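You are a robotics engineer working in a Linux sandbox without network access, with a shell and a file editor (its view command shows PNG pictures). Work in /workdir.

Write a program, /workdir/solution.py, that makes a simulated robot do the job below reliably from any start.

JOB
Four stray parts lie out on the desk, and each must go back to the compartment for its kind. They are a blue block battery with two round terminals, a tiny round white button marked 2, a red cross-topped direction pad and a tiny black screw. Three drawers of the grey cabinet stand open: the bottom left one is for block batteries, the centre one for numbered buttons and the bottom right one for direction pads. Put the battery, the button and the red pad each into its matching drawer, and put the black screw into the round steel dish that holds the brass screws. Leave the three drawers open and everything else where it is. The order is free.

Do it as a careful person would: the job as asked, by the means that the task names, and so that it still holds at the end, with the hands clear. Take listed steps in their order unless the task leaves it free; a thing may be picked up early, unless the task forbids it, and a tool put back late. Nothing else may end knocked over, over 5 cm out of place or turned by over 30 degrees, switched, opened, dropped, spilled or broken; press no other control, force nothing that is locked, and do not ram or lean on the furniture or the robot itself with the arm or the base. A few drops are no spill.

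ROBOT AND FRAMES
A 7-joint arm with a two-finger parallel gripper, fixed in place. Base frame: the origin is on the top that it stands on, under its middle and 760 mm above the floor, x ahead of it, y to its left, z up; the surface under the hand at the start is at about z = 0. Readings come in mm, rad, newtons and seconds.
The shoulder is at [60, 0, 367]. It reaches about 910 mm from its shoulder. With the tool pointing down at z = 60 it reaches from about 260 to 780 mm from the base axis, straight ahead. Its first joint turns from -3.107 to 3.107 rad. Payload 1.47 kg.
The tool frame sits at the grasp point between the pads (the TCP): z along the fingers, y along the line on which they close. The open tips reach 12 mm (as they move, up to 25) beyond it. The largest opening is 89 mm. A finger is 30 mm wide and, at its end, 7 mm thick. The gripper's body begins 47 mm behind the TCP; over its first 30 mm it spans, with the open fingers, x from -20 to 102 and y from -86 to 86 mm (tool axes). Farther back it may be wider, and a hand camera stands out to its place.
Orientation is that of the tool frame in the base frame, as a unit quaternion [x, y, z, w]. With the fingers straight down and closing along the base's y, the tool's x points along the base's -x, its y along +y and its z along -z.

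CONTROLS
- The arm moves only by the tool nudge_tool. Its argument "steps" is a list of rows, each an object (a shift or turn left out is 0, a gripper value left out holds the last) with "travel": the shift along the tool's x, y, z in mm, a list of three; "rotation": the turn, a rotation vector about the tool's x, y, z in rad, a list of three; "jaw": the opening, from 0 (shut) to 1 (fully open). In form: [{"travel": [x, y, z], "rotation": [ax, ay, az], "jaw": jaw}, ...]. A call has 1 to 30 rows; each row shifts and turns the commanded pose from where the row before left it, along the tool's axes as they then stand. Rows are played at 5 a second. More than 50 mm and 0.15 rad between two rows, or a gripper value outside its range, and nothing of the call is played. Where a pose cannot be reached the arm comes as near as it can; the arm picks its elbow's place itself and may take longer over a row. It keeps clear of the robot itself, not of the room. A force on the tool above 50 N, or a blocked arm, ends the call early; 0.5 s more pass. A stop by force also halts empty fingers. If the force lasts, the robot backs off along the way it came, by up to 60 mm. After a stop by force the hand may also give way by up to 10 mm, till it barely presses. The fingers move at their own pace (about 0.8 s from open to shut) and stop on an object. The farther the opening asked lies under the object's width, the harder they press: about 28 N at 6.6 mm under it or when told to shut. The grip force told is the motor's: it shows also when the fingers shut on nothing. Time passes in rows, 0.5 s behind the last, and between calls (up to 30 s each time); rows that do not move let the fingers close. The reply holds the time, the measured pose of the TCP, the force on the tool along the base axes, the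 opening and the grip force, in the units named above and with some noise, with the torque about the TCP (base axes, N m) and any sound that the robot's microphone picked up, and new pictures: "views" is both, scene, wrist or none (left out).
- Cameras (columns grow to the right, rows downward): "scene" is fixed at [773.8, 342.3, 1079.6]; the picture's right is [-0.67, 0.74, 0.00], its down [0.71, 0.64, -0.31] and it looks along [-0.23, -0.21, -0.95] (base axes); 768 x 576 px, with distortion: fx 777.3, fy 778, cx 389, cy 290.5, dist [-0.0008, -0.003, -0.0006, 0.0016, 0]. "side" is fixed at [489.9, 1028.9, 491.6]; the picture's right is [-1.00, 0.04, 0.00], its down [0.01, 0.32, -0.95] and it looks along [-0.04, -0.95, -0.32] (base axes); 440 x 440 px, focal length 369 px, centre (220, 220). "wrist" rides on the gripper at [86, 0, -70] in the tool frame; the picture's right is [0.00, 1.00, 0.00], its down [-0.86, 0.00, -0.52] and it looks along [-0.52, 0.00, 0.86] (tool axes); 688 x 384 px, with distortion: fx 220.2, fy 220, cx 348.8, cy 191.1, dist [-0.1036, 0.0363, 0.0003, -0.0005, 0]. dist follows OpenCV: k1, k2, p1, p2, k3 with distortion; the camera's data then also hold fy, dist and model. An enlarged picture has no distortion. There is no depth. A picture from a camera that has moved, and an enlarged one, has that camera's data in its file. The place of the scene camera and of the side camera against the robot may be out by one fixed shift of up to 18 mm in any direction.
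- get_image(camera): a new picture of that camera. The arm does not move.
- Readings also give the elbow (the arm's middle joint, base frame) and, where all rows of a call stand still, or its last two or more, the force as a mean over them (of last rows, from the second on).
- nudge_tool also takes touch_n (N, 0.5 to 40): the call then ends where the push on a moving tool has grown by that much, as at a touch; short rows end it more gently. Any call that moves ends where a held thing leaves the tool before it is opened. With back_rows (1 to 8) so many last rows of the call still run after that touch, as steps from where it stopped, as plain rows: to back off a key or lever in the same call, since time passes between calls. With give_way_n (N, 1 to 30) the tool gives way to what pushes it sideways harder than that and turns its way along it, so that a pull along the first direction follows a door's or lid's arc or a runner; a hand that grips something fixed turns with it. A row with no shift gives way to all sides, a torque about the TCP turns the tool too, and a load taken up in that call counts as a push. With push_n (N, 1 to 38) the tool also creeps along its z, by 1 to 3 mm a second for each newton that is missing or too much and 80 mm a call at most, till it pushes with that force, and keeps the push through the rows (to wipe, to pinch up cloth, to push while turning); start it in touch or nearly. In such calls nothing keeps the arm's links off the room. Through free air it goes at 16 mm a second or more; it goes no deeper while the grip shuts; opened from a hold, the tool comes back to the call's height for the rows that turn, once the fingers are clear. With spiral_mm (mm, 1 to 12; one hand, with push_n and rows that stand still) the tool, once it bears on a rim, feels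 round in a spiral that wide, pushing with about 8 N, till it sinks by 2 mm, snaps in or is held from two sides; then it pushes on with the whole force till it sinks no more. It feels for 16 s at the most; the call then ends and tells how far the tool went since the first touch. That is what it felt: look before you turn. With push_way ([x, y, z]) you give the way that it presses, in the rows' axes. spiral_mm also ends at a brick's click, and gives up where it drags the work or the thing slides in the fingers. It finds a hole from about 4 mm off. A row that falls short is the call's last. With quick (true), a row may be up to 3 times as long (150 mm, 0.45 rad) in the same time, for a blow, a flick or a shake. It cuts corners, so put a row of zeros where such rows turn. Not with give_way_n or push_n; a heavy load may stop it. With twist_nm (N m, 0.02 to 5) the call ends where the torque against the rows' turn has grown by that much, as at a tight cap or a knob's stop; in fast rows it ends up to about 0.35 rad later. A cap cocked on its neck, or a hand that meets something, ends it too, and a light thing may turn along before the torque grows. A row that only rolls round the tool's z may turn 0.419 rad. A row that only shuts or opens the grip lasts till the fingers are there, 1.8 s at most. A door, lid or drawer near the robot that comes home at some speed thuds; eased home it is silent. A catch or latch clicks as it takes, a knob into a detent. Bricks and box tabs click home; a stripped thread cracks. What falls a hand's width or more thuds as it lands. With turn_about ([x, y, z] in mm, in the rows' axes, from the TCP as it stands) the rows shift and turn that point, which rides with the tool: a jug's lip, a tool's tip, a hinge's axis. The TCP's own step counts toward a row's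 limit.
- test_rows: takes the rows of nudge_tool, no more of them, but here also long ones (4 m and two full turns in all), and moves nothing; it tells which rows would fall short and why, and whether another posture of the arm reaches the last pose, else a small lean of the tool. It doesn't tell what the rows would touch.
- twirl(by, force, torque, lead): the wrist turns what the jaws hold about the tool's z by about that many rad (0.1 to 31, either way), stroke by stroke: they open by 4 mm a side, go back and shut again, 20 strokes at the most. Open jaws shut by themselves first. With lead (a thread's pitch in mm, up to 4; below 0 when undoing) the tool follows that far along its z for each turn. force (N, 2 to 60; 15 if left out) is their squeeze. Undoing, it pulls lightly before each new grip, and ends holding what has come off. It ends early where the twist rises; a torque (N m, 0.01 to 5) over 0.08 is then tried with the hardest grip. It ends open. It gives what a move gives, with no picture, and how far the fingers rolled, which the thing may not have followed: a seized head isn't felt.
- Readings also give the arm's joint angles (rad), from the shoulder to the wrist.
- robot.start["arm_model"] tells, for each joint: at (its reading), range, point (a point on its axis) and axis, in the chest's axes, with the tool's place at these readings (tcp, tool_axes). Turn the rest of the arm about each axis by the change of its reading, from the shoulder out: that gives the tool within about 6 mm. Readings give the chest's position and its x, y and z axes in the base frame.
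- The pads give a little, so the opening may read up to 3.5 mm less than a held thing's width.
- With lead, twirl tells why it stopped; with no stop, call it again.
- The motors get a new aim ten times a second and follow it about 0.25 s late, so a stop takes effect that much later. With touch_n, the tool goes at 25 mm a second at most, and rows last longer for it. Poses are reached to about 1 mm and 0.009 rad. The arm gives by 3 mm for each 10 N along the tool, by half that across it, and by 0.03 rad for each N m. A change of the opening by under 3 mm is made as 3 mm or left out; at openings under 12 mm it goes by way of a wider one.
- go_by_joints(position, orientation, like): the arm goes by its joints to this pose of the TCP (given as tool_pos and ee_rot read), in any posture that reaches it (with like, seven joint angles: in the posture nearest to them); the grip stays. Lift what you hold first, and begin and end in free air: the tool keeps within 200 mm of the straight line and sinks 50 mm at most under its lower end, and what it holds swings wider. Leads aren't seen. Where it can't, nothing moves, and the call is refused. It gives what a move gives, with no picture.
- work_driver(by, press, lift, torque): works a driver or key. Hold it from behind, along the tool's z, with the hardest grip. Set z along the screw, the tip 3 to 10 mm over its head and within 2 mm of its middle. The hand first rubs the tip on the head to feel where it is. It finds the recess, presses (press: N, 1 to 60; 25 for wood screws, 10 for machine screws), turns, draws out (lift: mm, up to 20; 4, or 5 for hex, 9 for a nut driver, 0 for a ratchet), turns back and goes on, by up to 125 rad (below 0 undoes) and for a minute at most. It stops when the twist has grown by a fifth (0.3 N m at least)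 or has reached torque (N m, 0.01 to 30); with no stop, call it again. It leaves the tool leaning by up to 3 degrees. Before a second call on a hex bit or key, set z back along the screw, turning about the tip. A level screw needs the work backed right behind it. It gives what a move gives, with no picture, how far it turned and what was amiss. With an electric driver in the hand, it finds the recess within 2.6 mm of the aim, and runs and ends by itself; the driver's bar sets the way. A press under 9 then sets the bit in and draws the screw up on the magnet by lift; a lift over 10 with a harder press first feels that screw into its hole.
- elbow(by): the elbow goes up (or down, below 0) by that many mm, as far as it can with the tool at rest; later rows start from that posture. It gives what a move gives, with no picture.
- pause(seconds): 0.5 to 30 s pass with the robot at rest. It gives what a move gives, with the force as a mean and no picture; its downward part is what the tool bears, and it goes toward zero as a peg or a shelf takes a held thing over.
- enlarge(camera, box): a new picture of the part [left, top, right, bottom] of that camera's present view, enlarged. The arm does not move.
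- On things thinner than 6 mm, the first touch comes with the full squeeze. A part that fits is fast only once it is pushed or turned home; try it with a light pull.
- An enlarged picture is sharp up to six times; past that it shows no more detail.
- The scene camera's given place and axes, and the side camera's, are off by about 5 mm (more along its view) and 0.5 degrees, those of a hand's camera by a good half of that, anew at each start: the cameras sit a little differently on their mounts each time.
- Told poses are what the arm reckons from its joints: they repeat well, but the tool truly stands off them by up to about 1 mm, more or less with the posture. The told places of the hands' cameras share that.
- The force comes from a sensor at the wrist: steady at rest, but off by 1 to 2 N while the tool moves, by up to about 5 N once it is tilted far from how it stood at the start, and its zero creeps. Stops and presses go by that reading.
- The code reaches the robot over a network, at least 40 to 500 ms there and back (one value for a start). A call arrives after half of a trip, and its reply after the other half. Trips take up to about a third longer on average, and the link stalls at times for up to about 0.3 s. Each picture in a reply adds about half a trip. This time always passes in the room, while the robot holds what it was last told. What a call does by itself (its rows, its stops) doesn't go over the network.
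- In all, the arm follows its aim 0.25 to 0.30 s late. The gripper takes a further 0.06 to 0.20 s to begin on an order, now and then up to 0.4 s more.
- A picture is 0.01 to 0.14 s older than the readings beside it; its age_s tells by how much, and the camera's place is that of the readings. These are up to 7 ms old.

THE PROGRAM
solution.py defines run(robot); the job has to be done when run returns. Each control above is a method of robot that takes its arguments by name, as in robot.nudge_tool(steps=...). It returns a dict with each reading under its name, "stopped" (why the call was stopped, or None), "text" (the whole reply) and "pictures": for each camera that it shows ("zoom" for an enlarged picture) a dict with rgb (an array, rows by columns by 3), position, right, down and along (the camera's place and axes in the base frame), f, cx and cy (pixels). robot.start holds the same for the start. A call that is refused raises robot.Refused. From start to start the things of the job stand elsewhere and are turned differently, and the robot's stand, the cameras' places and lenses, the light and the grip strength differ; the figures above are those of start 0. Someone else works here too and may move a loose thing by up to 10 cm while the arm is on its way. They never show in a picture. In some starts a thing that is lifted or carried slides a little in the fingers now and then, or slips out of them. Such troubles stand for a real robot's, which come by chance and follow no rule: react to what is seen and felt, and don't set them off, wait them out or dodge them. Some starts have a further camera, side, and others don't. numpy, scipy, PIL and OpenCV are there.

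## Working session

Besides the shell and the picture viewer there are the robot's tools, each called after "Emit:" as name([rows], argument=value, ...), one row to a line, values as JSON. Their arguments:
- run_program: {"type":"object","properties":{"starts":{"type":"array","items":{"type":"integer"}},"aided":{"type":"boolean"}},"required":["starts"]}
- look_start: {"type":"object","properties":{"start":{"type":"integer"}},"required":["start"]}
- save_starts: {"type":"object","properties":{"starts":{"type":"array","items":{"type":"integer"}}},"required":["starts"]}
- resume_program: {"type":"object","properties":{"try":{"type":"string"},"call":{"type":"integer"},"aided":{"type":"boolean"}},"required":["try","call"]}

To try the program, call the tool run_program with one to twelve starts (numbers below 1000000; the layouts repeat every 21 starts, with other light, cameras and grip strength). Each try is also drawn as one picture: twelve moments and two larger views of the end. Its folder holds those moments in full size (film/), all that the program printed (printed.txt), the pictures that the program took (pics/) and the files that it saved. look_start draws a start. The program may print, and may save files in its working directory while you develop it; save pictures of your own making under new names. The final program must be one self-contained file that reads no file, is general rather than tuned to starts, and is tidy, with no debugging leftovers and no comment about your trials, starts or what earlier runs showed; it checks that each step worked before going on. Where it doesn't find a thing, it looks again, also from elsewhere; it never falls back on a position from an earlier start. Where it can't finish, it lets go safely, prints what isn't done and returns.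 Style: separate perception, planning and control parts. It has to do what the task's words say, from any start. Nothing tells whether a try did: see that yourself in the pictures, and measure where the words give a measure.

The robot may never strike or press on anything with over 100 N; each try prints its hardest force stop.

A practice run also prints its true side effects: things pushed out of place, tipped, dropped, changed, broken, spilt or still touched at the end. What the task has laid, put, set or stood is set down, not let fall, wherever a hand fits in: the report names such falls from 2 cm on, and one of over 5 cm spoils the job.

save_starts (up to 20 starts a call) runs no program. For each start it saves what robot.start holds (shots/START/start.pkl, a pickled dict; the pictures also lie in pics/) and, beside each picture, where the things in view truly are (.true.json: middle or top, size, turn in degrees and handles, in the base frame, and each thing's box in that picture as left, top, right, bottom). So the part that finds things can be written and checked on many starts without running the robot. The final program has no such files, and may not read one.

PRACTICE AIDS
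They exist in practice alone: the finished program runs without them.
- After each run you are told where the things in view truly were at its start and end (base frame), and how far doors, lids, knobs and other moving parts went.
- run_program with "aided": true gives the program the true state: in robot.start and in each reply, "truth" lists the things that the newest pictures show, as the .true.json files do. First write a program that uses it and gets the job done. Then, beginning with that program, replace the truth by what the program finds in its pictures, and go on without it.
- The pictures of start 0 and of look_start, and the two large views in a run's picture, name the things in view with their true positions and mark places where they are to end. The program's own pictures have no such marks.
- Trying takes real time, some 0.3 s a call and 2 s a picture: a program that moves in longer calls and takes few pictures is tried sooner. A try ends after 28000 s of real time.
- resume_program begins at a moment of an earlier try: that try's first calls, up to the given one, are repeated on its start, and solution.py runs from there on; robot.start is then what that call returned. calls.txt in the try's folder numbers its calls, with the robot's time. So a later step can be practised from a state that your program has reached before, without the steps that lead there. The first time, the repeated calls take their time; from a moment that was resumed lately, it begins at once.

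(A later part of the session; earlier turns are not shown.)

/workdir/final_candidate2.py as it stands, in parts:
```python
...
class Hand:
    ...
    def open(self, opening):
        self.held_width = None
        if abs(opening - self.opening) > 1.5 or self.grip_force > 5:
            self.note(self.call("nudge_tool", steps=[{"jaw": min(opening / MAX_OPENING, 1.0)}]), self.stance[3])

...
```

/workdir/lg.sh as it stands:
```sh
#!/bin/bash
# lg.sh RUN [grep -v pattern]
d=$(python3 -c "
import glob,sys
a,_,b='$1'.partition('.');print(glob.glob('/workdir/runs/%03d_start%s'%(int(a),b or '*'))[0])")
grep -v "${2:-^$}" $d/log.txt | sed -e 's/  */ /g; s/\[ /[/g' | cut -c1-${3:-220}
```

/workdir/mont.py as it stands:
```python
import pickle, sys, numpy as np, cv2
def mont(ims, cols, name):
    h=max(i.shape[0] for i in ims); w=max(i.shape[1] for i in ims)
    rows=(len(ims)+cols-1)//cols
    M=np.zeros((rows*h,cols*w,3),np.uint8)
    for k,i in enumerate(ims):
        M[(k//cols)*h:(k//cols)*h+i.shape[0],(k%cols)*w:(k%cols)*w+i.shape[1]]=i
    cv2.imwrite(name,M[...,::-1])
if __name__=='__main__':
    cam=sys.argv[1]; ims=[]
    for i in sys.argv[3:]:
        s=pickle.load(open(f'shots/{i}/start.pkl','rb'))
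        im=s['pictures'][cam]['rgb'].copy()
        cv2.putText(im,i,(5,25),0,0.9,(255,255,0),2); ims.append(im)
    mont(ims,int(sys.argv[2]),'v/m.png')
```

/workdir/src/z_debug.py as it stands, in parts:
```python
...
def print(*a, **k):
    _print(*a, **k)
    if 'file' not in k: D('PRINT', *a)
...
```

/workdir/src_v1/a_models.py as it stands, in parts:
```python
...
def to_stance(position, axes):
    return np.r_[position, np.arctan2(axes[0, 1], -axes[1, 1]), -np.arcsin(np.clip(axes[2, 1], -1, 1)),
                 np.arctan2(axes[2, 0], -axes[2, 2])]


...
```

View /workdir/v/a.png

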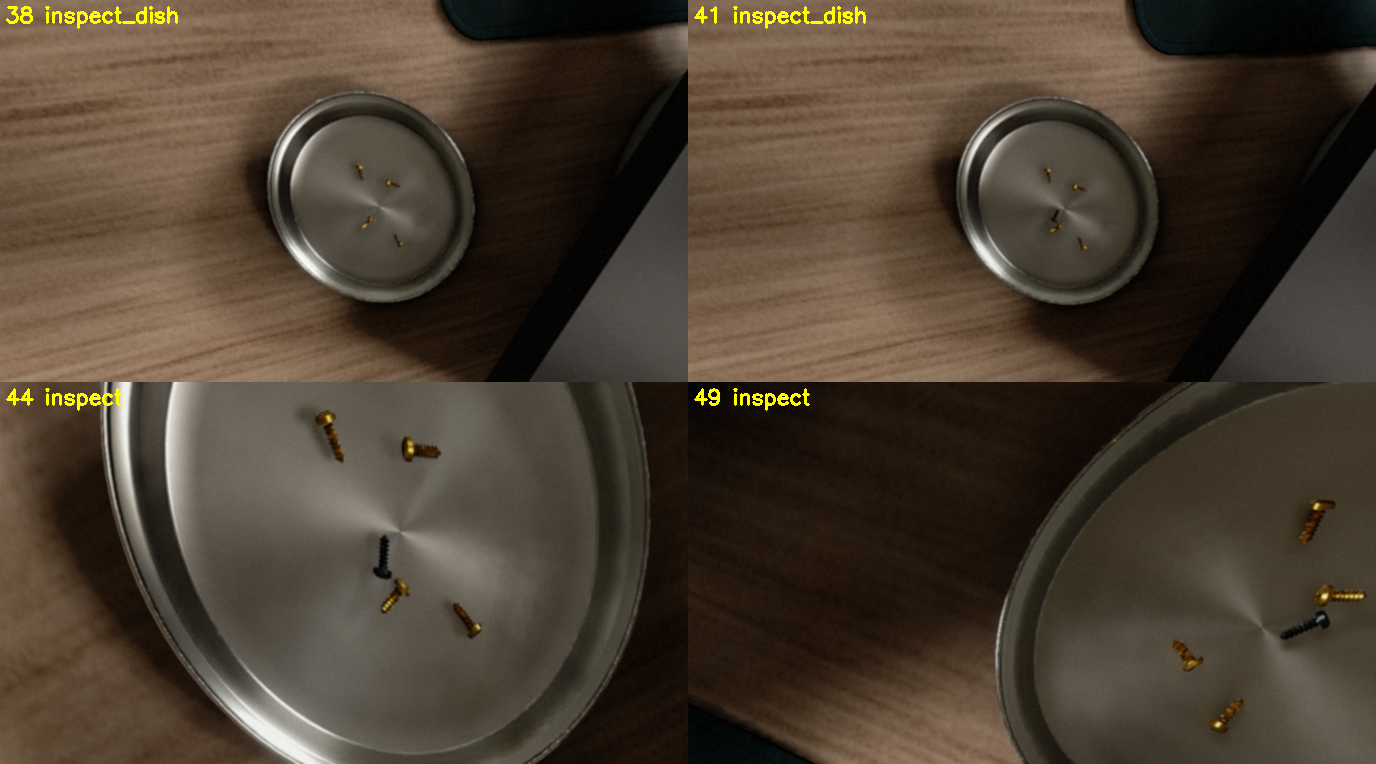

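View /workdir/v/b.png

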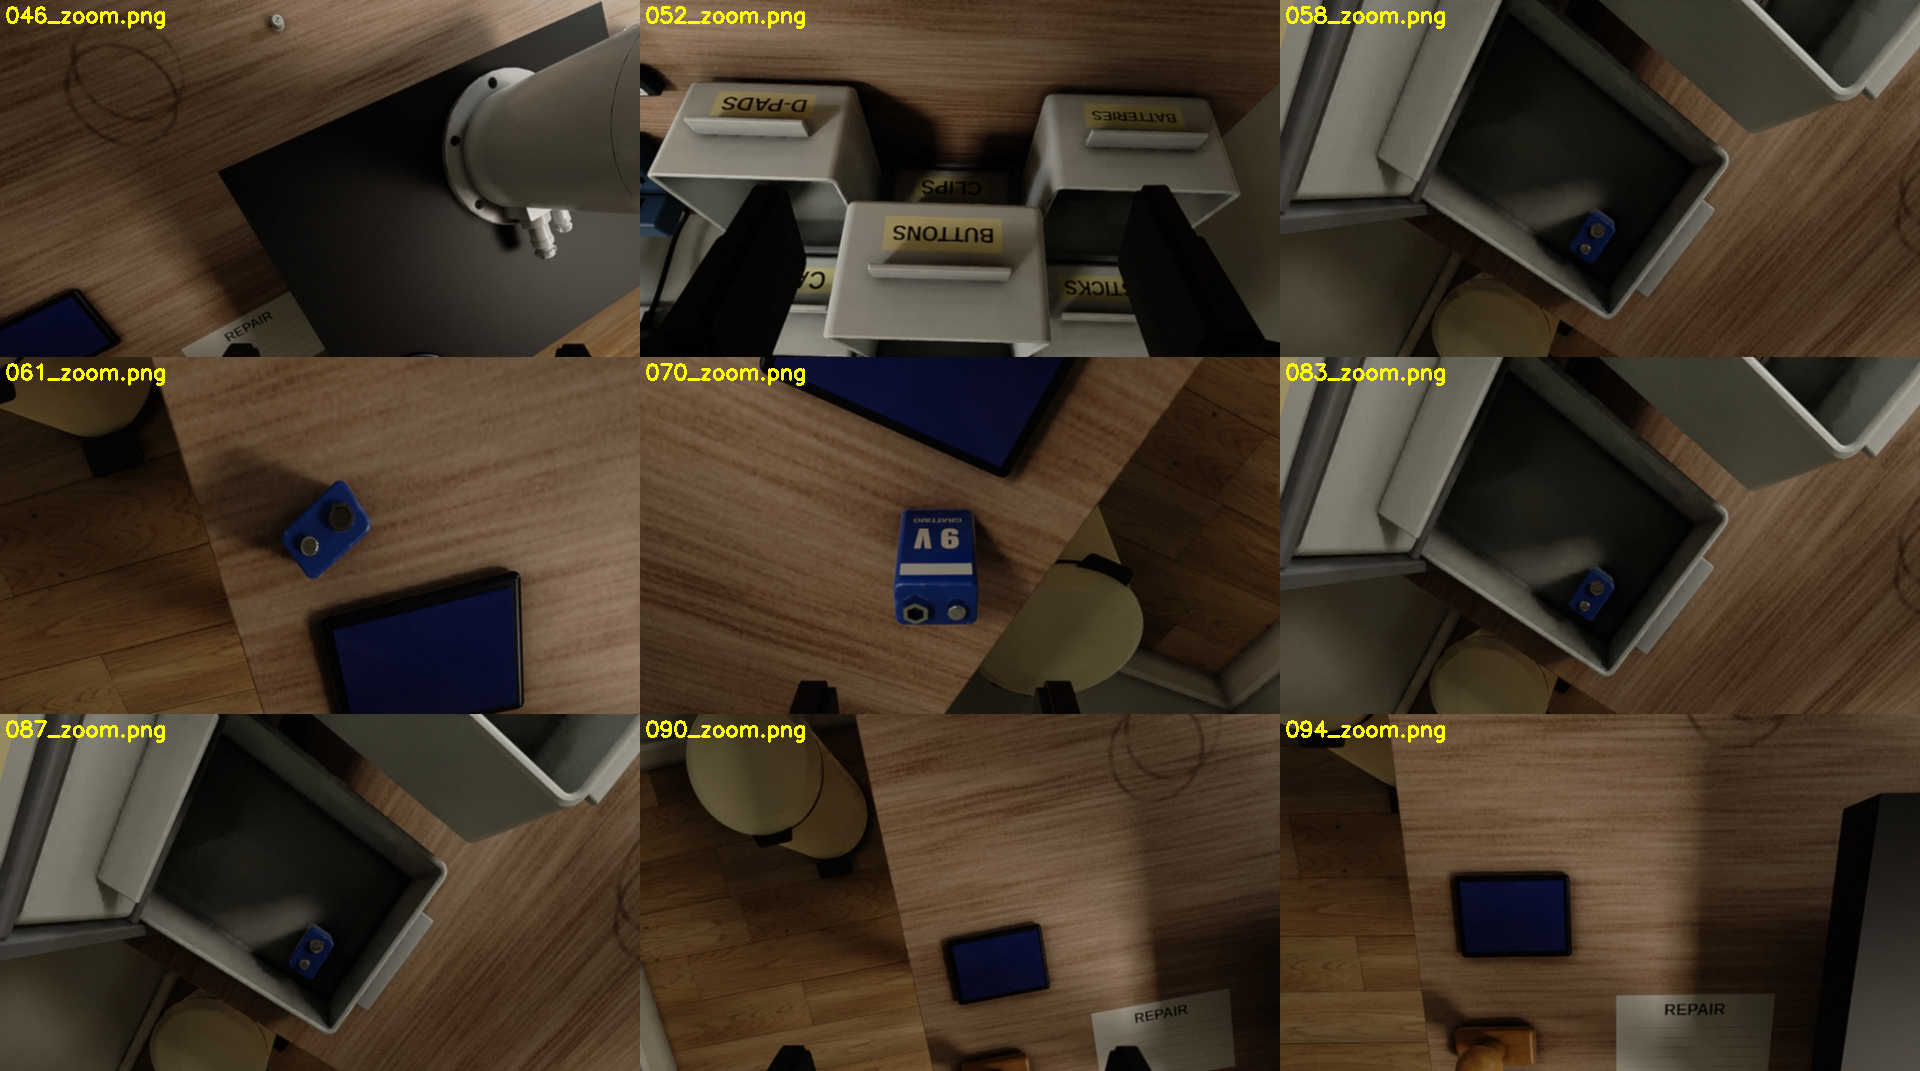

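```bash
cd /workdir && cat > slips.py <<'E'
import glob,re,sys,numpy as np
rows=[];grips={}
for d in sorted(glob.glob('runs/0*_start*')):
    n=int(d[5:8])
    if n<int(sys.argv[1]): continue
    try: L=open(d+'/log.txt').read().split('\n')
    except: continue
    for i,l in enumerate(L):
        m=re.match(r'PRINT (\w+): the part slipped',l)
        if m:
            for k in range(i,max(i-12,0),-1):
                if 'left the tool' in L[k]:
                    p=np.array(re.search(r'\[([^\]]*)\]',L[k]).group(1).split(),float)
                    nxt=[x[6:60] for x in L[i+1:] if x.startswith('PRINT')][:2]
                    rows.append((m.group(1),d[5:],p,nxt));break
for k in('battery','button','pad','screw'):
    for r in rows:
        if r[0]==k: print(k,r[1],r[2].round(),r[3][0])
print(len(rows), len([d for d in glob.glob('runs/0*_start*/log.txt') if int(d[5:8])>=int(sys.argv[1])]))
E
python3 slips.py 20; python3 truth.py | head -21 | cut -c1-200
```

```text
battery 020_start21 [235. -70. 118.] battery: put away
battery 022_start58 [ 161. -112.  135.] battery: put away
battery 022_start7 [ 184. -130.   93.] battery: it cannot be carried straight from where it l
battery 023_start15 [209. -22. 117.] battery: put away
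battery 023_start34 [208.   4. 102.] battery: it cannot be carried straight from where it l
battery 028_start49 [ 184. -131.   93.] battery: put away
battery 028_start51 [   1. -132.   83.] battery: put away
battery 030_start57 [ 119. -124.  147.] battery: put away
battery 030_start60 [72. 38. 64.] battery: it cannot be carried straight from where it l
battery 035_start66 [149. -86. 143.] battery: put away
battery 038_start85 [ 331. -144.   95.] battery: put away
battery 038_start89 [223. -86.  85.] battery: it cannot be carried straight from where it l
battery 038_start89 [ 164. -101.  151.] battery: it cannot be carried straight from where it l
battery 039_start110 [280. 165.  85.] battery: the part slipped out of the fingers
battery 039_start110 [279. 140.  95.] battery: the part slipped out of the fingers
battery 039_start110 [215.  91.  78.] battery: put away
battery 040_start108 [335. -53.  95.] battery: the part slipped out of the fingers
battery 040_start108 [ 255. -101.  102.] battery: it cannot be carried straight from where it l
battery 040_start108 [296.  31.  62.] battery: put away
battery 040_start109 [ 210. -155.   94.] battery: it cannot be carried straight from where it l
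battery 040_start109 [245. 106.  79.] battery: put away
battery 040_start113 [297. -49.  87.] battery: the part slipped out of the fingers
battery 040_start113 [ 119. -129.  146.] battery: put away
battery 042_start117 [ 307. -118.   89.] battery: put away
battery 042_start121 [ 190. -140.  106.] battery: put away
battery 042_start125 [329.  60.  91.] battery: put away
button 020_start18 [183.  38. 125.] button: put away
button 021_start5 [115.   2. 196.] button: put away
button 025_start42 [193. 114.  95.] button: put away
button 028_start49 [156.  28. 165.] button: put away
button 028_start51 [270.  57.  94.] button: the part slipped out of the fingers
button 028_start51 [208.   4. 131.] button: the part slipped out of the fingers
button 028_start51 [206. -46. 128.] button: put away
button 029_start0 [137.  24. 178.] button: the part slipped out of the fingers
button 029_start0 [115.  13. 191.] button: test drop
button 030_start100 [186.  91. 128.] button: put away
button 030_start56 [184.  41. 132.] button: put away
button 034_start60 [213.  30.  58.] button: put away
button 034_start76 [199.  45. 109.] button: put away
button 034_start77 [300. 148.  60.] button: the part slipped out of the fingers
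button 034_start77 [240.  93.  96.] button: put away
button 038_start85 [307.  71.  58.] button: put away
button 038_start87 [176.  22. 153.] button: put away
button 040_start109 [211.  50. 129.] button: put away
button 040_start114 [200.  18. 128.] button: put away
pad 021_start5 [144. 127. 106.] pad: put away
pad 022_start7 [182. 116.  66.] pad: put away
pad 029_start0 [169. 138.  93.] pad: the part slipped out of the fingers
pad 029_start0 [134. 117. 119.] pad: test drop
pad 034_start60 [163. 157.  79.] pad: put away
pad 035_start66 [215. 160.  81.] pad: the part slipped out of the fingers
pad 035_start66 [205. 155.  77.] pad: put away
pad 038_start88 [131. 132. 113.] pad: put away
pad 038_start89 [213. 120.  58.] pad: put away
pad 040_start108 [ 99. 130. 122.] pad: put away
pad 040_start114 [  7. 123.  62.] pad: put away
pad 042_start121 [113. 126. 139.] pad: the fingers met something on the way down
pad 042_start125 [188. 167.  74.] pad: the fingers closed to 0.0 mm instead of 25 mm
pad 042_start125 [136. 120. 101.] screw: the part slipped out of the fingers
screw 022_start9 [227. 301.  76.] screw: put away
screw 023_start34 [124. 311.  49.] screw: the part slipped out of the fingers
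screw 023_start34 [252. 305.  82.] screw: it cannot be carried straight from where it lie
screw 030_start60 [360. 227.  90.] screw: it was not found
screw 035_start63 [379. 321.  69.] screw: put away
screw 035_start66 [437. 323.  47.] screw: put away
screw 039_start89 [363. 290.  62.] screw: put away
screw 040_start103 [281. 244.  76.] screw: put away
screw 042_start121 [347. 467. 154.] screw: it was not found
screw 042_start125 [340. 362.  65.] screw: the arm was stopped (stopped in row 4: the arm 
69 98
0 o [782. 116.] u [-0.71  0.71] base (470, -634) ('attery', (349, 49), 56) ('button', (251, -212), 106) ('on pad', (118, -151), 19) ('w dish', (430, -328), 170)
1 o [747.  80.] u [-0.71  0.71] base (471, -584) ('attery', (337, 142), 92) ('button', (323, -130), 99) ('on pad', (193, -171), 54) ('w dish', (449, -339), 22)
2 o [712. 116.] u [-0.71  0.71] base (421, -585) ('attery', (255, -32), 78) ('button', (318, -150), 75) ('on pad', (222, -125), 17) ('w dish', (285, -268), 47)
3 o [712. 116.] u [-0.71  0.71] base (421, -585) ('attery', (337, 52), 79) ('button', (266, -45), 105) ('on pad', (210, -219), 176) ('w dish', (436, -333), 92)
4 o [747. 151.] u [-0.71  0.71] base (421, -634) ('attery', (210, 159), 159) ('button', (288, -86), 86) ('on pad', (131, -156), 1) ('w dish', (482, -352), 70)
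5 o [782. 116.] u [-0.71  0.71] base (470, -634) ('attery', (222, 86), 165) ('button', (205, -40), 18) ('on pad', (144, -118), 15) ('w dish', (453, -257), 26)
6 o [782. 116.] u [-0.71  0.71] base (470, -634) ('attery', (263, -38), 96) ('button', (333, -119), 18) ('on pad', (195, -168), 85) ('w dish', (289, -220), 12)
7 o [712. 116.] u [-0.71  0.71] base (421, -585) ('attery', (183, 131), 26) ('button', (278, -190), 104) ('on pad', (189, -115), 135) ('w dish', (400, -293), 144)
8 o [747.  80.] u [-0.71  0.71] base (471, -584) ('attery', (292, 52), 36) ('button', (321, -108), 34) ('on pad', (210, -148), 174) ('w dish', (287, -242), 176)
9 o [747.  80.] u [-0.71  0.71] base (471, -584) ('attery', (296, 37), 31) ('button', (322, -90), 59) ('on pad', (186, -147), 0) ('w dish', (280, -280), 88)
10 o [712. 116.] u [-0.71  0.71] base (421, -585) ('attery', (202, 96), 27) ('button', (335, -85), 44) ('on pad', (205, -165), 50) ('w dish', (419, -183), 84)
11 o [ 151. -747.] u [0.71 0.71] base (421, -634) ('attery', (266, -193), 145) ('button', (249, -156), 164) ('on pad', (223, -240), 31) ('w dish', (478, -430), 89)
12 o [471. 285.] u [-1. -0.] base (471, -284) ('attery', (330, 166), 115) ('button', (232, -167), 62) ('on pad', (178, -117), 39) ('w dish', (410, -534), 91)
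13 o [712.  45.] u [-0.71  0.71] base (471, -535) ('attery', (52, -14), 46) ('button', (232, -65), 35) ('on pad', (198, -200), 53) ('w dish', (302, -278), 42)
14 o [747.  80.] u [-0.71  0.71] base (471, -584) ('attery', (79, -33), 58) ('button', (318, -198), 71) ('on pad', (212, -145), 27) ('w dish', (444, -361), 117)
15 o [747.  80.] u [-0.71  0.71] base (471, -584) ('attery', (316, -131), 147) ('button', (357, -135), 146) ('on pad', (184, -146), 156) ('w dish', (299, -334), 172)
16 o [472. 285.] u [-1. -0.] base (472, -284) ('attery', (213, 170), 55) ('button', (269, -180), 22) ('on pad', (218, -169), 170) ('w dish', (358, -517), 165)
17 o [ 585. -472.] u [0. 1.] base (471, -585) ('attery', (299, 135), 175) ('button', (278, -57), 83) ('on pad', (201, -249), 27) ('w dish', (352, -373), 20)
18 o [712.  45.] u [-0.71  0.71] base (471, -535) ('attery', (-3, -36), 151) ('button', (232, -68), 1) ('on pad', (189, -166), 84) ('w dish', (404, -207), 169)
19 o [712.  45.] u [-0.71  0.71] base (471, -535) ('attery', (321, 77), 156) ('button', (348, -171), 88) ('on pad', (176, -164), 123) ('w dish', (349, -287), 113)
20 o [747. 151.] u [-0.71  0.71] base (421, -634) ('attery', (333, -53), 136) ('button', (270, -231), 129) ('on pad', (210, -178), 88) ('w dish', (364, -379), 53)
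```

```bash
cd /workdir && ./lg.sh 42.121 | grep -B12 -A6 "hand on something" | cut -c1-230 | head -50; grep -l "hand on something" runs/0[23]*/log.txt runs/04*/log.txt runs/04*/printed.txt; sed -n 50,110p runs/041_start118/calls.txt | tr '\n' ';'; ls runs/041_start118/film
```

```text
 #628 nudge 16 [259.6 414.8 142.5] w 88.7 F [0.5 -0.3 0.3] q [-0.5 -0.1 -0.4 2.8 0.1 1. 1.7] 
LOOK 129 inspect f 665 eye [322. 488. 202.] [-151. -28. -2.]
LOOK 130 inspect f 340 eye [322. 488. 202.] [-151. -28. -2.]
 #632 nudge 15 [116.1 618.5 240.6] w 88.7 F [0.8 -0.4 0.3] q [-0.4 0.1 -0.3 2.2 -0.4 1. 2. ] 
LOOK 131 look_over f 327 eye [155. 656. 340.] [-139. -1. 23.]
 find_parts [Part(screw [503.6 -575.4] yaw 137 h 4 q 0.26)] 0.9s
 find_dishes [[0.66, [109.8 -233.8 24. ]], [0.44, [504. -448. 24.]]] 0.4s
 #635 nudge 18 [89.6 737.2 190.9] w 88.7 F [0.6 -0.1 0.3] q [-0.8 0.4 -0.1 2.1 -0. 0.6 0.4] 
 #636 nudge 18 [60. 855.7 140.7] w 88.7 F [0.2 -0.2 0.5] q [-1.1 0.9 0.1 1.2 -0.1 1.1 -0.9] 
LOOK 132 inspect f 794 eye [-32. 862. 208.] [-4. -0. -2.]
LOOK 133 inspect f 205 eye [-32. 862. 208.] [-4. -0. -2.]
 find_parts [Part(screw [136. -905.5] yaw 61 h 4 q 0.64), Part(screw [364.7 -865.3] yaw 5 h 4 q 0.28)] 0.6s
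 #640 nudge 18 [52.7 852.9 141.5] w 88.7 F [0.4 -0.4 0.4] q [-1.1 1. 0.1 1.1 -0.1 1.1 -0.9] stopped in row 5: the arm was blocked (hand on something outside); the commanded pose is n 
PRINT could not look everywhere: the arm was stopped (stopped in row 5: the arm was blocked (hand on something outside); the commanded pose is now the measured one)
 #642 nudge 22 [43.2 342.3 244. ] w 88.7 F [0.5 -0.1 -0.1] q [-0.7 -0.4 0.6 2.7 0.6 0.6 -0.8] 
LOOK 134 look_over f 404 eye [-20. 333. 337.] [10. 0. 17.]
 find_parts [Part(screw [591.8 -91.2] yaw 84 h 4 q 0.31)] 0.5s
 find_dishes [[0.55, [391.1 -233.3 24. ]], [0.43, [617.9 -145.1 24. ]]] 0.5s
 #645 nudge 7 [20.8 363. 120.9] w 88.7 F [0.9 -0.1 0.5] q [-0.7 0.2 0.6 2.6 1.1 0. -1.3] 
LOOK 135 inspect f 947 eye [-40. 364. 217.] [5. 3. 20.]
runs/042_start121/log.txt
runs/041_start118/printed.txt
runs/042_start121/printed.txt
50 141.5 s go_by_joints;51 141.9 s test_rows;52 146.5 s nudge_tool;53 151.2 s nudge_tool;54 152.3 s test_rows;55 154.0 s nudge_tool;56 158.1 s nudge_tool;57 159.7 s nudge_tool;58 161.7 s nudge_tool;59 162.2 s enlarge;60 165.9 s nudge_tool;61 168.7 s nudge_tool;62 170.6 s nudge_tool;63 173.2 s nudge_tool;64 175.2 s nudge_tool;65 182.0 s nudge_tool;66 188.8 s nudge_tool;67 195.5 s nudge_tool;68 202.4 s nudge_tool;69 204.7 s nudge_tool;70 206.5 s nudge_tool;71 213.3 s nudge_tool;72 220.1 s nudge_tool;73 226.9 s nudge_tool;74 233.8 s nudge_tool;75 235.8 s nudge_tool;76 240.2 s nudge_tool;77 241.8 s nudge_tool;78 244.2 s nudge_tool;79 246.7 s nudge_tool;80 249.3 s nudge_tool;81 251.2 s nudge_tool;82 252.5 s test_rows;83 257.2 s nudge_tool;84 261.6 s go_by_joints;85 263.0 s test_rows;86 267.1 s nudge_tool;87 267.6 s enlarge;88 270.1 s test_rows;89 272.4 s nudge_tool;90 276.4 s nudge_tool;91 276.9 s enlarge;92 280.6 s test_rows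;93 282.2 s nudge_tool;94 282.6 s enlarge;95 291.3 s test_rows;96 295.3 s nudge_tool;97 297.4 s go_by_joints;98 298.0 s test_rows;99 302.8 s nudge_tool;100 307.0 s nudge_tool;101 308.2 s test_rows;102 309.9 s nudge_tool;103 314.1 s nudge_tool;104 316.2 s nudge_tool;105 316.7 s enlarge;106 320.4 s nudge_tool;107 323.0 s nudge_tool;108 324.6 s nudge_tool;109 326.8 s nudge_tool;110 328.5 s nudge_tool;00_0s.png
01_32s.png
02_74s.png
03_105s.png
04_136s.png
05_182s.png
06_262s.png
07_325s.png
08_411s.png
09_515s.png
10_715s.png
11_820s.png
```

View /workdir/runs/041_start118/film.png

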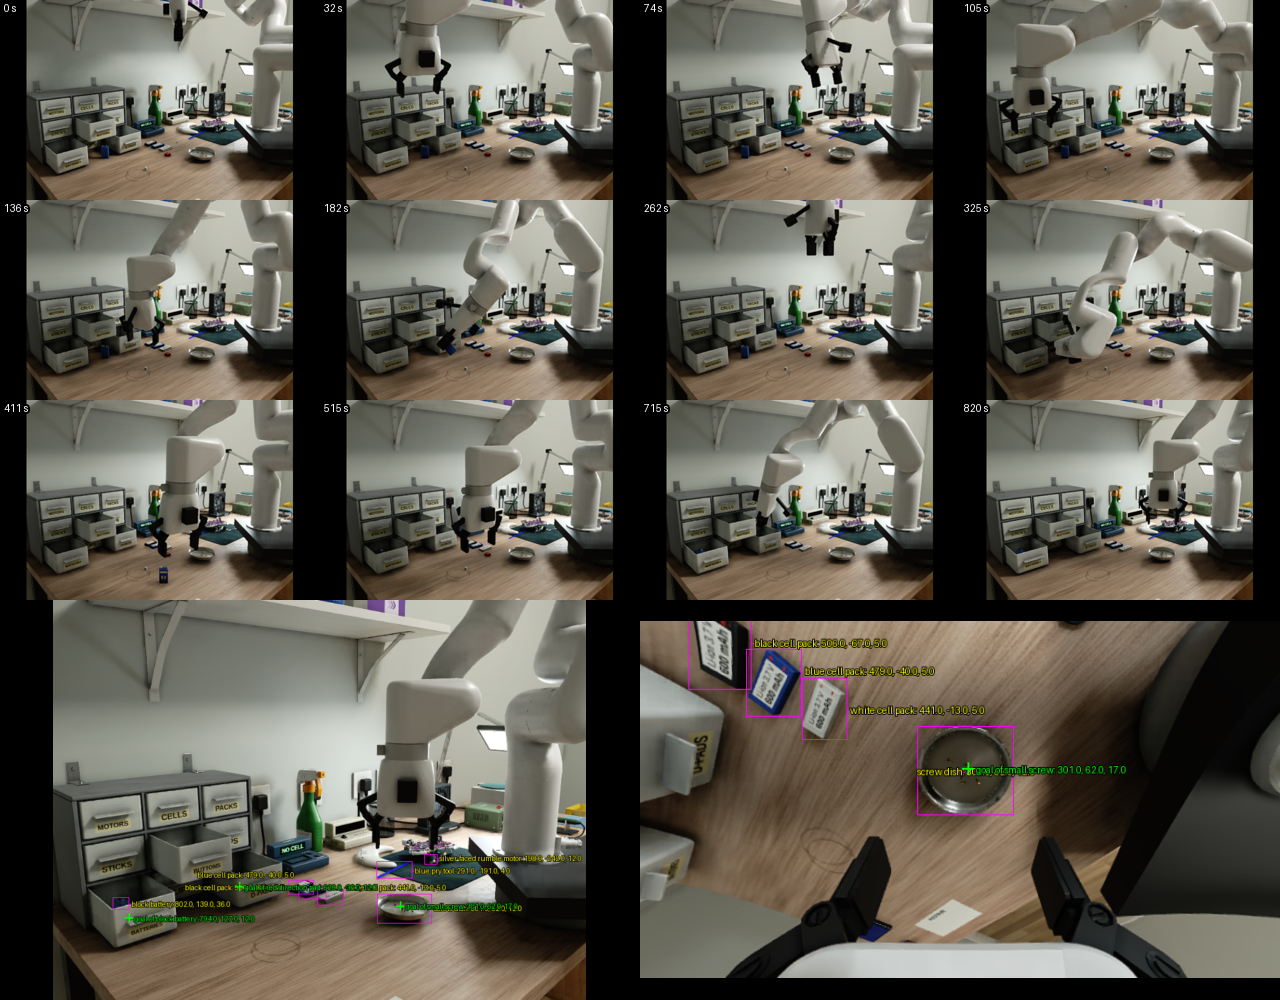

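```bash
cd /workdir && cat src/a_models.py > solution.py && cat >> solution.py <<'E'

def run(robot):
    s = robot.start
    print(s.get('stopped'), s['tool_pos'], np.degrees(to_stance(s['tool_pos'], Rotation.from_quat(s['ee_rot']).as_matrix())[3:]).round(), s['joint angles'], s['force'], s['width'])
    robot.enlarge(camera='side', box=[0, 150, 290, 440])
    robot.get_image(camera='wrist')
E
```

```text
(no output)
```

Emit:
resume_program(try="041_start118", call=69)

```text
start 118: the program ran to its end; ended at 206 s after 2 calls; force stops 0; side effects: spare battery is still touched; cell pack is still touched; picture: runs/043_start118/film.png
truly, at the start (base frame, mm): block battery middle [665.0, 72.0, 24.0], turned 1.0 degrees; face button middle [501.0, 163.0, 5.0], turned 170.0 degrees; middle middle spares cabinet drawer inside top [712.0, 45.0, 89.0], turned -135.0 degrees; red direction pad middle [430.0, 44.0, 4.0], turned -172.0 degrees; bottom right spares cabinet drawer inside top [630.0, -37.0, 12.0], turned -135.0 degrees; screw dish middle [301.0, 62.0, 12.0], turned -3.0 degrees; soda crystals tub middle [465.0, -352.0, 664.0], turned -135.0 degrees; isopropyl alcohol spray trigger middle [482.0, -330.0, 180.0], turned to -0.0 degrees (shut 0.0, open 20.0); top right spares cabinet drawer middle [713.0, -121.0, 184.0], slid to 0.0 (shut 0.0, open 125.0); white cell pack middle [441.0, -13.0, 5.0], turned -132.0 degrees; blue cell pack middle [473.0, -40.0, 5.0], turned -140.0 degrees
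truly, at the end (base frame, mm): block battery middle [428.0, 247.0, 59.0], turned 150.0 degrees; face button middle [501.0, 163.0, 5.0], turned 170.0 degrees; red direction pad middle [430.0, 44.0, 4.0], turned -172.0 degrees; screw dish middle [301.0, 62.0, 12.0], turned -3.0 degrees; repair card middle [361.0, 389.0, 0.0], turned -135.0 degrees; open ink pad middle [530.0, 417.0, 6.0], turned -135.0 degrees; white cell pack middle [441.0, -13.0, 5.0], turned -132.0 degrees; rubber stamp middle [474.0, 502.0, 39.0], turned -135.0 degrees; blue cell pack middle [480.0, -40.0, 5.0], turned -140.0 degrees; black cell pack middle [506.0, -67.0, 5.0], turned -129.0 degrees; middle middle spares cabinet drawer middle [711.0, 46.0, 107.0], slid to 120.0 (shut 0.0, open 125.0); bottom right spares cabinet drawer middle [651.0, -59.0, 30.0], slid to 87.6 (shut 0.0, open 125.0); bottom left spares cabinet drawer middle [793.0, 128.0, 30.0], slid to 120.0 (shut 0.0, open 125.0)
truly, parts that move: isopropyl alcohol spray trigger turns from 0 (shut) to 20 (open) degrees: -0 at the start, -0 to -0 on the way, -0 at the end; top right spares cabinet drawer slides from 0 (shut) to 125 (open) mm: 0 at the start, 0 to 0 on the way, 0 at the end; middle middle spares cabinet drawer slides from 0 (shut) to 125 (open) mm: 120 at the start, 120 to 120 on the way, 120 at the end; bottom right spares cabinet drawer slides from 0 (shut) to 125 (open) mm: 120 at the start, 87.6 to 120 on the way, 87.6 at the end; middle right spares cabinet drawer slides from 0 (shut) to 125 (open) mm: 0 at the start, 0 to 0 on the way, 0 at the end; charge key slides from 0 (shut) to 2 (open) mm: -0 at the start, -0 to -0 on the way, -0 at the end; bottom left spares cabinet drawer slides from 0 (shut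) to 125 (open) mm: 120 at the start, 120 to 120 on the way, 120 at the end; top left spares cabinet drawer slides from 0 (shut) to 125 (open) mm: 0 at the start, 0 to 0 on the way, 0 at the end
stopped in row 7: the arm was blocked (hand on something outside); the commanded pose is now the measured one [431.0, 237.9, 81.1] [101.   2.  79.] [-0.435, 1.477, 0.49, 1.539, -2.332, -1.086, 0.471] [-0.4, -0.5, -1.4] 31.2
```

```bash
cd /workdir && ls runs/043_start118/pics; python3 - <<'E'
import cv2,glob
from mont import mont
fs=sorted(glob.glob('runs/043_start118/pics/*.png'))[-3:]
mont([cv2.imread(f)[...,::-1] for f in fs],3,'v/a.png')
E
```

```text
094_zoom.json
094_zoom.png
095_wrist.json
095_wrist.png
```

View /workdir/v/a.png

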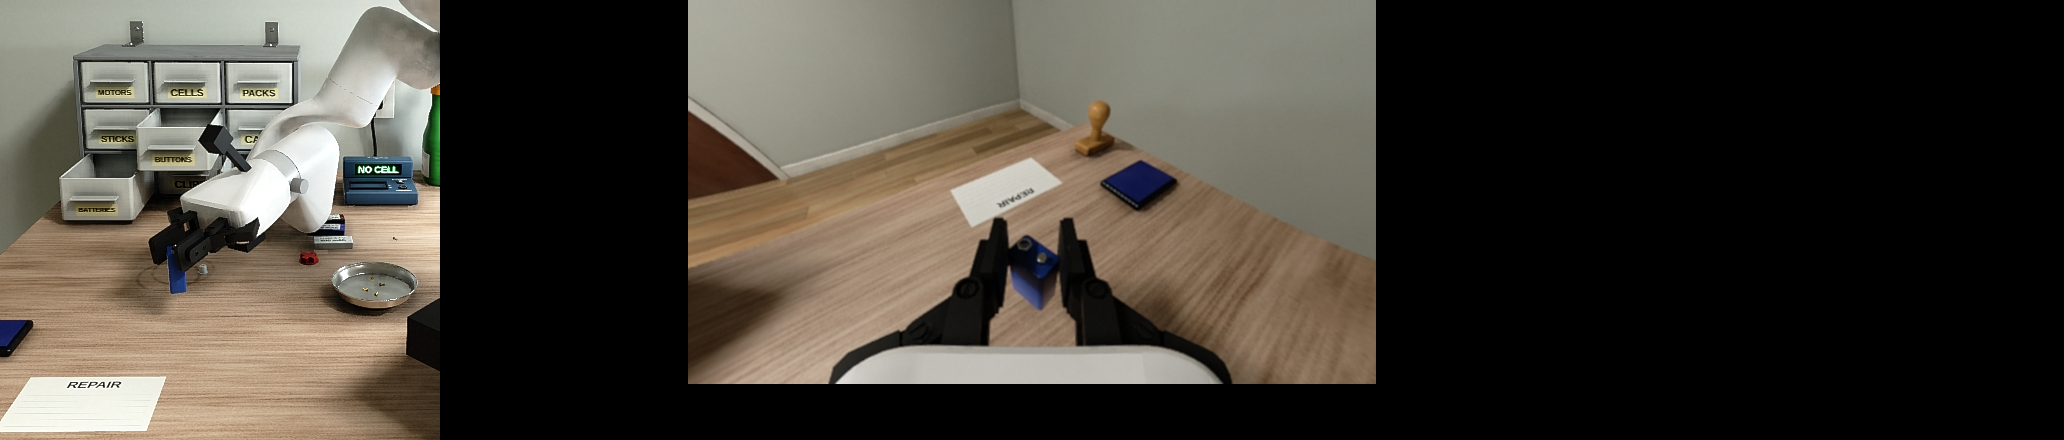

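```bash
cd /workdir && cp -r src src_v2 && ls -t *.py | head -30 | tr '\n' ' '; sed -n '/^class DeskMap/,$p' src/b_perception.py; sed -n '/^class Clutter/,/^class DeskMap/p' src/b_perception.py | head -30
```

```text
solution.py slips.py final_candidate2.py fin.py t95.py t96.py t94.py t93.py t92.py t91.py t90.py t89.py final_candidate1.py t67.py t66.py t65.py t64.py t63.py t62.py t61.py t60.py probe_tail.py t51.py t50.py t49.py t48.py t47.py lib.py t46.py t45.py class DeskMap:
    """The room that things on the desk may fill: whatever a picture shows bare desk through is empty."""
    LEVELS = (2.0, 14.0, 28.0, 50.0, 80.0, 100.0)

    def __init__(self, cabinet, white):
        self.raster, self.white = Raster(cabinet.to_base([260, 180, 0]), 640, 3.0), white
        x, y, _ = np.moveaxis(cabinet.to_local(self.raster.points(0.0)), -1, 0)
        at_cabinet = (x < DRAWER_FRONT + HANDLE_DEPTH + 4) & (np.abs(y) < CABINET_HALF + 4)
        self.filled = [~at_cabinet for _ in self.LEVELS[1:]]

    def add(self, view):
        bare = morph(wood_mask(view, self.white) & ~view.hand_mask(), cv2.MORPH_OPEN, 2).astype(np.float32)
        for height, filled in zip(self.LEVELS, self.filled):
            filled &= view.sample(bare, self.raster.points(height)) < 0.9

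    def forget(self, part):
        """Clear the room of a part that has been taken away."""
        distance = np.linalg.norm(self.raster.points(0.0)[..., :2] - part.centre[:2], axis=-1)
        for filled in self.filled:
            filled &= distance > part.radius + 3

    def clutter(self, parts=(), without=()):
        """The map as obstacles, with known parts added and with discs, as (centre, radius), left out."""
        grid, layers = self.raster.points(0.0), []

        def around(centre, radius):
            return np.linalg.norm(grid[..., :2] - centre[:2], axis=-1) < radius

        support = ~np.any([np.zeros(grid.shape[:2], bool)] + [around(*spot) for spot in without], axis=0)
        for top, filled in zip(self.LEVELS[1:], self.filled):
            layers.append((top, morph(filled & support, cv2.MORPH_OPEN, 1)))
            support = morph(layers[-1][1], cv2.MORPH_DILATE, 1)
        layers += [(part.size[2] + 4, around(part.centre, part.radius + 1)) for part in parts]
        return Clutter(self.raster, layers)


@dataclass
class Snapshot:
    """A view, with the stance it was taken from and the points it frames, so that it can be taken again."""
    view: View
    stance: np.ndarray
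    frame: np.ndarray


@dataclass
class Place:
    """A level floor to set a part down on, within `half` of its centre, and what already lies there.

    `floor` marks its cells in the raster of the contents, and `snapshots` show it before the part came.
    """
    name: str
    centre: np.ndarray
    yaw: float
    half: np.ndarray
    contents: Clutter
    floor: np.ndarray = None
    snapshots: list = None
    drawer: tuple = None

    def spot(self, local):
        return np.c_[local, np.zeros(len(local))] @ yaw_matrix(self.yaw).T + self.centre


def drawer_place(snapshot, cabinet, kind):
    """What lies in a drawer is taken to be as tall as the kind of part that it is for."""
    drawer, view = DRAWER_OF[kind], snapshot.view
    low, high = cabinet.inside(drawer)
    centre, half = cabinet.to_base(np.r_[(low + high)[:2] / 2, low[2]]), (high - low)[:2] / 2
    raster = Raster(centre, 150, 0.75)
    grid = raster.points(centre[2])
    floor = (np.abs((grid - centre) @ cabinet.axes)[..., :2] < half - 4).all(-1)
    floor[floor] = view.sees(grid[floor], cabinet, drawer)
    floor = morph(floor, cv2.MORPH_ERODE, 3)
    top = centre[2] + PART_SIZE[kind][2]
    if kind == "battery":
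        contents = Clutter(raster, [(top + 4, blue_things(view, raster, top, floor))])
    else:
        contents = Clutter(raster, [(top, floor_things(view, raster, centre[2], floor))])
    return Place("drawer", centre, cabinet.yaw, half - 10, contents, floor, [snapshot], drawer)


def dish_place(snapshot, rim_centre):
    centre = np.r_[rim_centre[:2], DISH_FLOOR]
    raster = Raster(centre, 120, 0.5)
    grid = raster.points(DISH_FLOOR)
    radius = np.linalg.norm(grid - centre, axis=-1)
    screws = floor_things(snapshot.view, raster, DISH_FLOOR, radius < DISH_FLOOR_RADIUS - 6)
    wall = (radius > DISH_FLOOR_RADIUS - 4) & (radius < DISH_RADIUS + 1)
    contents = Clutter(raster, [(DISH_FLOOR + 3, screws), (DISH_RIM, wall)])
    return Place("dish", centre, 0.0, np.full(2, 18.0), contents, radius < DISH_FLOOR_RADIUS, [snapshot])


def open_place(clutter, cabinet, shoulder):
    """A bare stretch of the desk before the cabinet, at a distance where the hand may come from any side."""
    local = np.array(list(product(range(190, 351, 10), range(-120, 201, 10), [0.0])))
    spots = cabinet.to_base(local)
    strain = np.maximum(np.abs(np.linalg.norm((spots - shoulder)[:, :2], axis=1) - 410) - 40, 0)
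    merit = np.minimum(clutter.gap(spots), 90.0) - 0.1 * np.linalg.norm(local - [210, 0, 0], axis=1) - 0.3 * strain
    return Place("desk", spots[merit.argmax()], cabinet.yaw, np.full(2, 10.0), clutter)


def newcomer_area(place, earlier, view, kind):
    """Area of the largest patch of a place's floor that has come to look like a kind of part; shadows do not.

    What lay in a drawer before may have shifted with it, so there the whole of such area must have grown, too.
    """
    raster, floor = place.contents.raster, place.floor
    grid = raster.points(place.centre[2])

    def resemblance(picture):
        red, green, blue = np.moveaxis(picture.sample(picture.logs(1.0), grid), -1, 0)
        if kind in ("battery", "pad"):
            tint = blue - red if kind == "battery" else red - green
            return tint - np.median(tint[floor])
        operation = cv2.MORPH_TOPHAT if kind == "button" else cv2.MORPH_BLACKHAT
        return cv2.morphologyEx(green, operation, disc(0.9 * PART_SIZE[kind][1] / raster.cell))

    before, now, seen = resemblance(earlier), resemblance(view), floor & view.sees(grid)
    changed = (now - cv2.dilate(before, disc(1.0 / raster.cell)) > 0.2) & seen
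    patches = blobs(morph(changed, cv2.MORPH_CLOSE, 1.5 / raster.cell), 1, np.inf)
    cells = max((len(pixels) for pixels, _ in patches), default=0)
    if place.drawer is not None:
        cells = min(cells, (now[seen] > 0.35).sum() - (before[seen] > 0.35).sum())
    return float(cells * raster.cell ** 2)
class Clutter:
    """Loose things, given as (top height, footprint mask) and kept as distances from the footprints."""

    def __init__(self, raster, layers):
        self.raster, self.layers = raster, []
        for top, mask in layers:
            outside, inside = (cv2.distanceTransform(side.astype(np.uint8), cv2.DIST_L2, 3) for side in (~mask, mask))
            self.layers.append((top, (np.clip(outside - inside, -200, 200) - 0.5) * raster.cell))

    def gap(self, points):
        cells = self.raster.index(points)
        return np.min([np.maximum(distance[cells], points[..., 2] - top) for top, distance in self.layers], axis=0)


class DeskMap:
```

```bash
cd /workdir && grep -h "plan_transfer" runs/04[02]*/log.txt runs/039*/log.txt | sed -e 's/  */ /g; s/\[ /[/g' | awk '{ if (match($0,/gtilt -?[0-9]+/)) { t=substr($0,RSTART+6,RLENGTH-6)+0; if (t>34||t<-34) print } }' | cut -c15-420; ./lg.sh 42.118 | grep -A28 "plan_transfer \[Rel(b19 o0 w 10" | grep -v test_rows | sed 's/ F \[[^]]*\]//' | cut -c1-330
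```

```text
 [Rel(b19 o24 w 26 gtilt -40 gcost 10 at [3. -131. 48.] [-179. 1. 46.] drop 27 h 13 sink 16 hang 8 cost 31), Route([[335, 174, 389], [215, -114, 142], [169, -136, 81]]), Route([[131, -154, 31], [151, -144, 58], [179, -80, 58], [135, -130, 146], [35, -130, 146], [35, -130, 134], [23, -130, 79]])] 6.4s
 [Rel(b19 o0 w 18 gtilt 40 gcost 5 at [4. -129. 43.] [-175. -0. 44.] drop 22 h 7 sink 11 hang 2 cost 16), Route([[334, 176, 390], [346, -14, 160], [334, -14, 105]]), Route([[298, -35, 55], [298, -35, 87], [118, -139, 152], [18, -139, 152], [18, -139, 130], [12, -128, 75]])] 11.1s
 [Rel(b19 o8 w 18 gtilt -40 gcost 32 at [1. -101. 35.] [-29. 0. -40.] drop 14 h 0 sink 4 hang -4 cost 32), Route([[264, -64, 389], [302, -104, 160], [308, -114, 105]]), Route([[326, -152, 55], [316, -131, 82], [259, -38, 118], [125, -108, 154], [25, -108, 154], [25, -108, 122], [13, -108, 67]])] 8.9s
 [Rel(b19 o0 w 31 gtilt 70 gcost 35 at [330. 70. 23.] [-8. 0. 70.] drop 7 h 0 sink 4 hang -4 cost 37), Route([[326, 129, 390], [196, -11, 99], [122, 3, 71]]), Route([[62, 14, 49], [117, 14, 61], [117, 14, 83], [217, 14, 83], [266, 48, 94], [316, 82, 104], [322, 71, 49]])] 6.7s
 [Rel(b11 o0 w 18 gtilt 55 gcost 16 at [51. -105. 58.] [-179. 0. 57.] drop 38 h 23 sink 8 hang 15 cost 37), Route([[322, 219, 390], [296, 85, 153], [290, 96, 98]]), Route([[328, 58, 61], [328, 58, 93], [223, -28, 122], [117, -115, 152], [67, -115, 152], [61, -105, 97]])] 9.5s
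 [Rel(b11 o0 w 18 gtilt -50 gcost 9 at [53. -105. 58.] [5. 0. -54.] drop 37 h 22 sink 11 hang 17 cost 37), Route([[343, 224, 390], [345, 97, 159], [357, 97, 104]]), Route([[335, 142, 62], [335, 142, 94], [213, -13, 125], [113, -104, 157], [63, -104, 157], [63, -104, 97]])] 10.4s
 [Rel(b11 o0 w 18 gtilt 55 gcost 18 at [52. -103. 61.] [-172. -4. 59.] drop 40 h 25 sink 9 hang 21 cost 58), Route([[358, 225, 390], [318, 215, 98]]), Route([[344, 168, 61], [344, 168, 93], [324, 101, 93], [206, -32, 126], [114, -104, 158], [64, -104, 158], [64, -104, 98]])] 11.0s
 [Rel(b11 o0 w 18 gtilt -50 gcost 11 at [53. -107. 56.] [3. -3. -54.] drop 35 h 20 sink 10 hang 15 cost 38), Route([[342, 225, 390], [239, 125, 116], [239, 125, 104]]), Route([[273, 161, 62], [273, 161, 94], [227, 111, 124], [113, -104, 155], [63, -104, 155], [63, -104, 95]])] 10.5s
 [Rel(b11 o0 w 18 gtilt -50 gcost 11 at [53. -107. 56.] [3. -3. -54.] drop 35 h 20 sink 10 hang 15 cost 38), Route([[341, 225, 389], [239, 125, 116], [239, 125, 104]]), Route([[273, 161, 62], [273, 161, 94], [227, 111, 124], [113, -104, 155], [63, -104, 155], [63, -104, 95]])] 11.0s
 [Rel(b19 o-8 w 26 gtilt 65 gcost 24 at [13. -130. 58.] [-179. 1. 62.] drop 37 h 23 sink 16 hang 18 cost 48), Route([[334, 176, 390], [155, -8, 133], [143, -8, 78]]), Route([[95, 25, 51], [154, -16, 84], [121, -140, 142], [21, -140, 142], [27, -129, 87]])] 7.1s
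 plan_transfer [Rel(b19 o0 w 10 gtilt 0 gcost 0 at [46. -4. 106.] [-2. 0. 0.] drop 12 h 12 sink 3 hang 9 cost 9), Route([[316, 55, 123], [287, 65, 104], [232, 65, 92]]), Route([[232, 65, 27], [232, 65, 59], [140, 7, 195]
 #126 nudge 1 [315.8 55.5 122.7] w 26.5 q [0.5 0.3 -0. 2.3 0. 0.5 1.4] 
 #127 nudge 17 [286.8 64.6 105.1] w 26.5 q [0.3 0.4 0.2 2.3 -0.2 0.5 0.1] 
 #128 nudge 5 [232.1 65.7 92.1] w 26.5 q [0.2 0.4 0.2 2.2 -0.2 0.5 0. ] 
LOOK 22 look_again f 1041 eye [203. -22. 167.] [26. 0. 0.]
 find_parts [Part(button [499.8 165. ] yaw 109 h 10 q 1.00)] 0.0s
 look_again Part(button [499.8 165. ] yaw 109 h 10 q 1.00) 0.1s
 #130 nudge 10 4.0 [233.9 65.9 34.1] w 26.5 q [0.2 0.6 0.1 2.2 -0.2 0.3 0.1] 
 #131 nudge 7 2.5 [234.1 66.3 28.1] w 26.5 q [0.2 0.6 0.1 2.2 -0.2 0.3 0.1] 
 #132 nudge 1 [234.2 66.3 28.1] w 9.6 q [0.2 0.6 0.1 2.2 -0.2 0.3 0.1] 
 #133 nudge 5 [233.6 66.2 59.9] w 9.6 q [0.2 0.5 0.1 2.2 -0.2 0.4 0. ] 
 #134 nudge 21 [187.2 36.3 128. ] w 9.6 q [-0.1 0.5 0.4 2. -0.3 0.6 -0.9] 
 #135 nudge 21 [139.6 6.8 194.4] w 9.6 q [-0.2 0.6 0.6 1.8 -0.4 0.9 -1.8] 
 #136 nudge 17 3.5 [38.9 6.7 195.8] w 9.6 q [-0.3 0.7 0.5 1.5 -0.4 1. -2. ] 
 #137 nudge 3 3.5 [39.6 6.1 183.3] w 9.6 q [-0.3 0.7 0.5 1.5 -0.4 1. -2. ] 
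 #138 nudge 10 3.5 [46.4 -3.7 127.4] w 9.6 q [-0.2 0.8 0.5 1.5 -0.4 0.9 -1.9] 
 #139 nudge 4 2.5 [45.7 -3. 125.6] w 9.6 q [-0.2 0.8 0.5 1.5 -0.4 0.9 -1.9] 
 #140 nudge 1 [45.9 -3.1 125.7] w 17.2 q [-0.2 0.8 0.5 1.5 -0.4 0.9 -1.9] 
 #141 nudge 3 [46. -4.7 127.5] w 17.2 q [-0.2 0.8 0.5 1.5 -0.4 0.9 -1.9] 
 #142 nudge 6 [39.7 6.1 183.8] w 17.2 q [-0.3 0.7 0.5 1.5 -0.4 1. -2. ] 
 #143 nudge 3 [39.8 6.6 194.7] w 17.2 q [-0.3 0.7 0.5 1.5 -0.4 1. -2. ] 
 #144 nudge 9 [140.7 5.9 195.6] w 17.2 q [-0.2 0.5 0.6 1.8 -0.4 0.9 -1.8] 
 #145 nudge 1 [140.3 5.9 195.3] w 88.9 q [-0.2 0.5 0.6 1.8 -0.4 0.9 -1.8] 
 #147 nudge 21 [121.8 -1.2 226.5] w 88.9 q [-0. 0.4 0.3 1.8 -0.1 0.9 -0.4] 
 #148 nudge 21 [104. -9.6 257.7] w 88.9 q [0.3 0.4 -0. 1.7 -0.2 0.9 1.2] 
LOOK 23 retake f 415 eye [26. -4. 346.] [-49. 0. 9.]
 measure_push -1.00 0.1s
 newcomer_area 168.75 0.1s
PRINT button: put away
```

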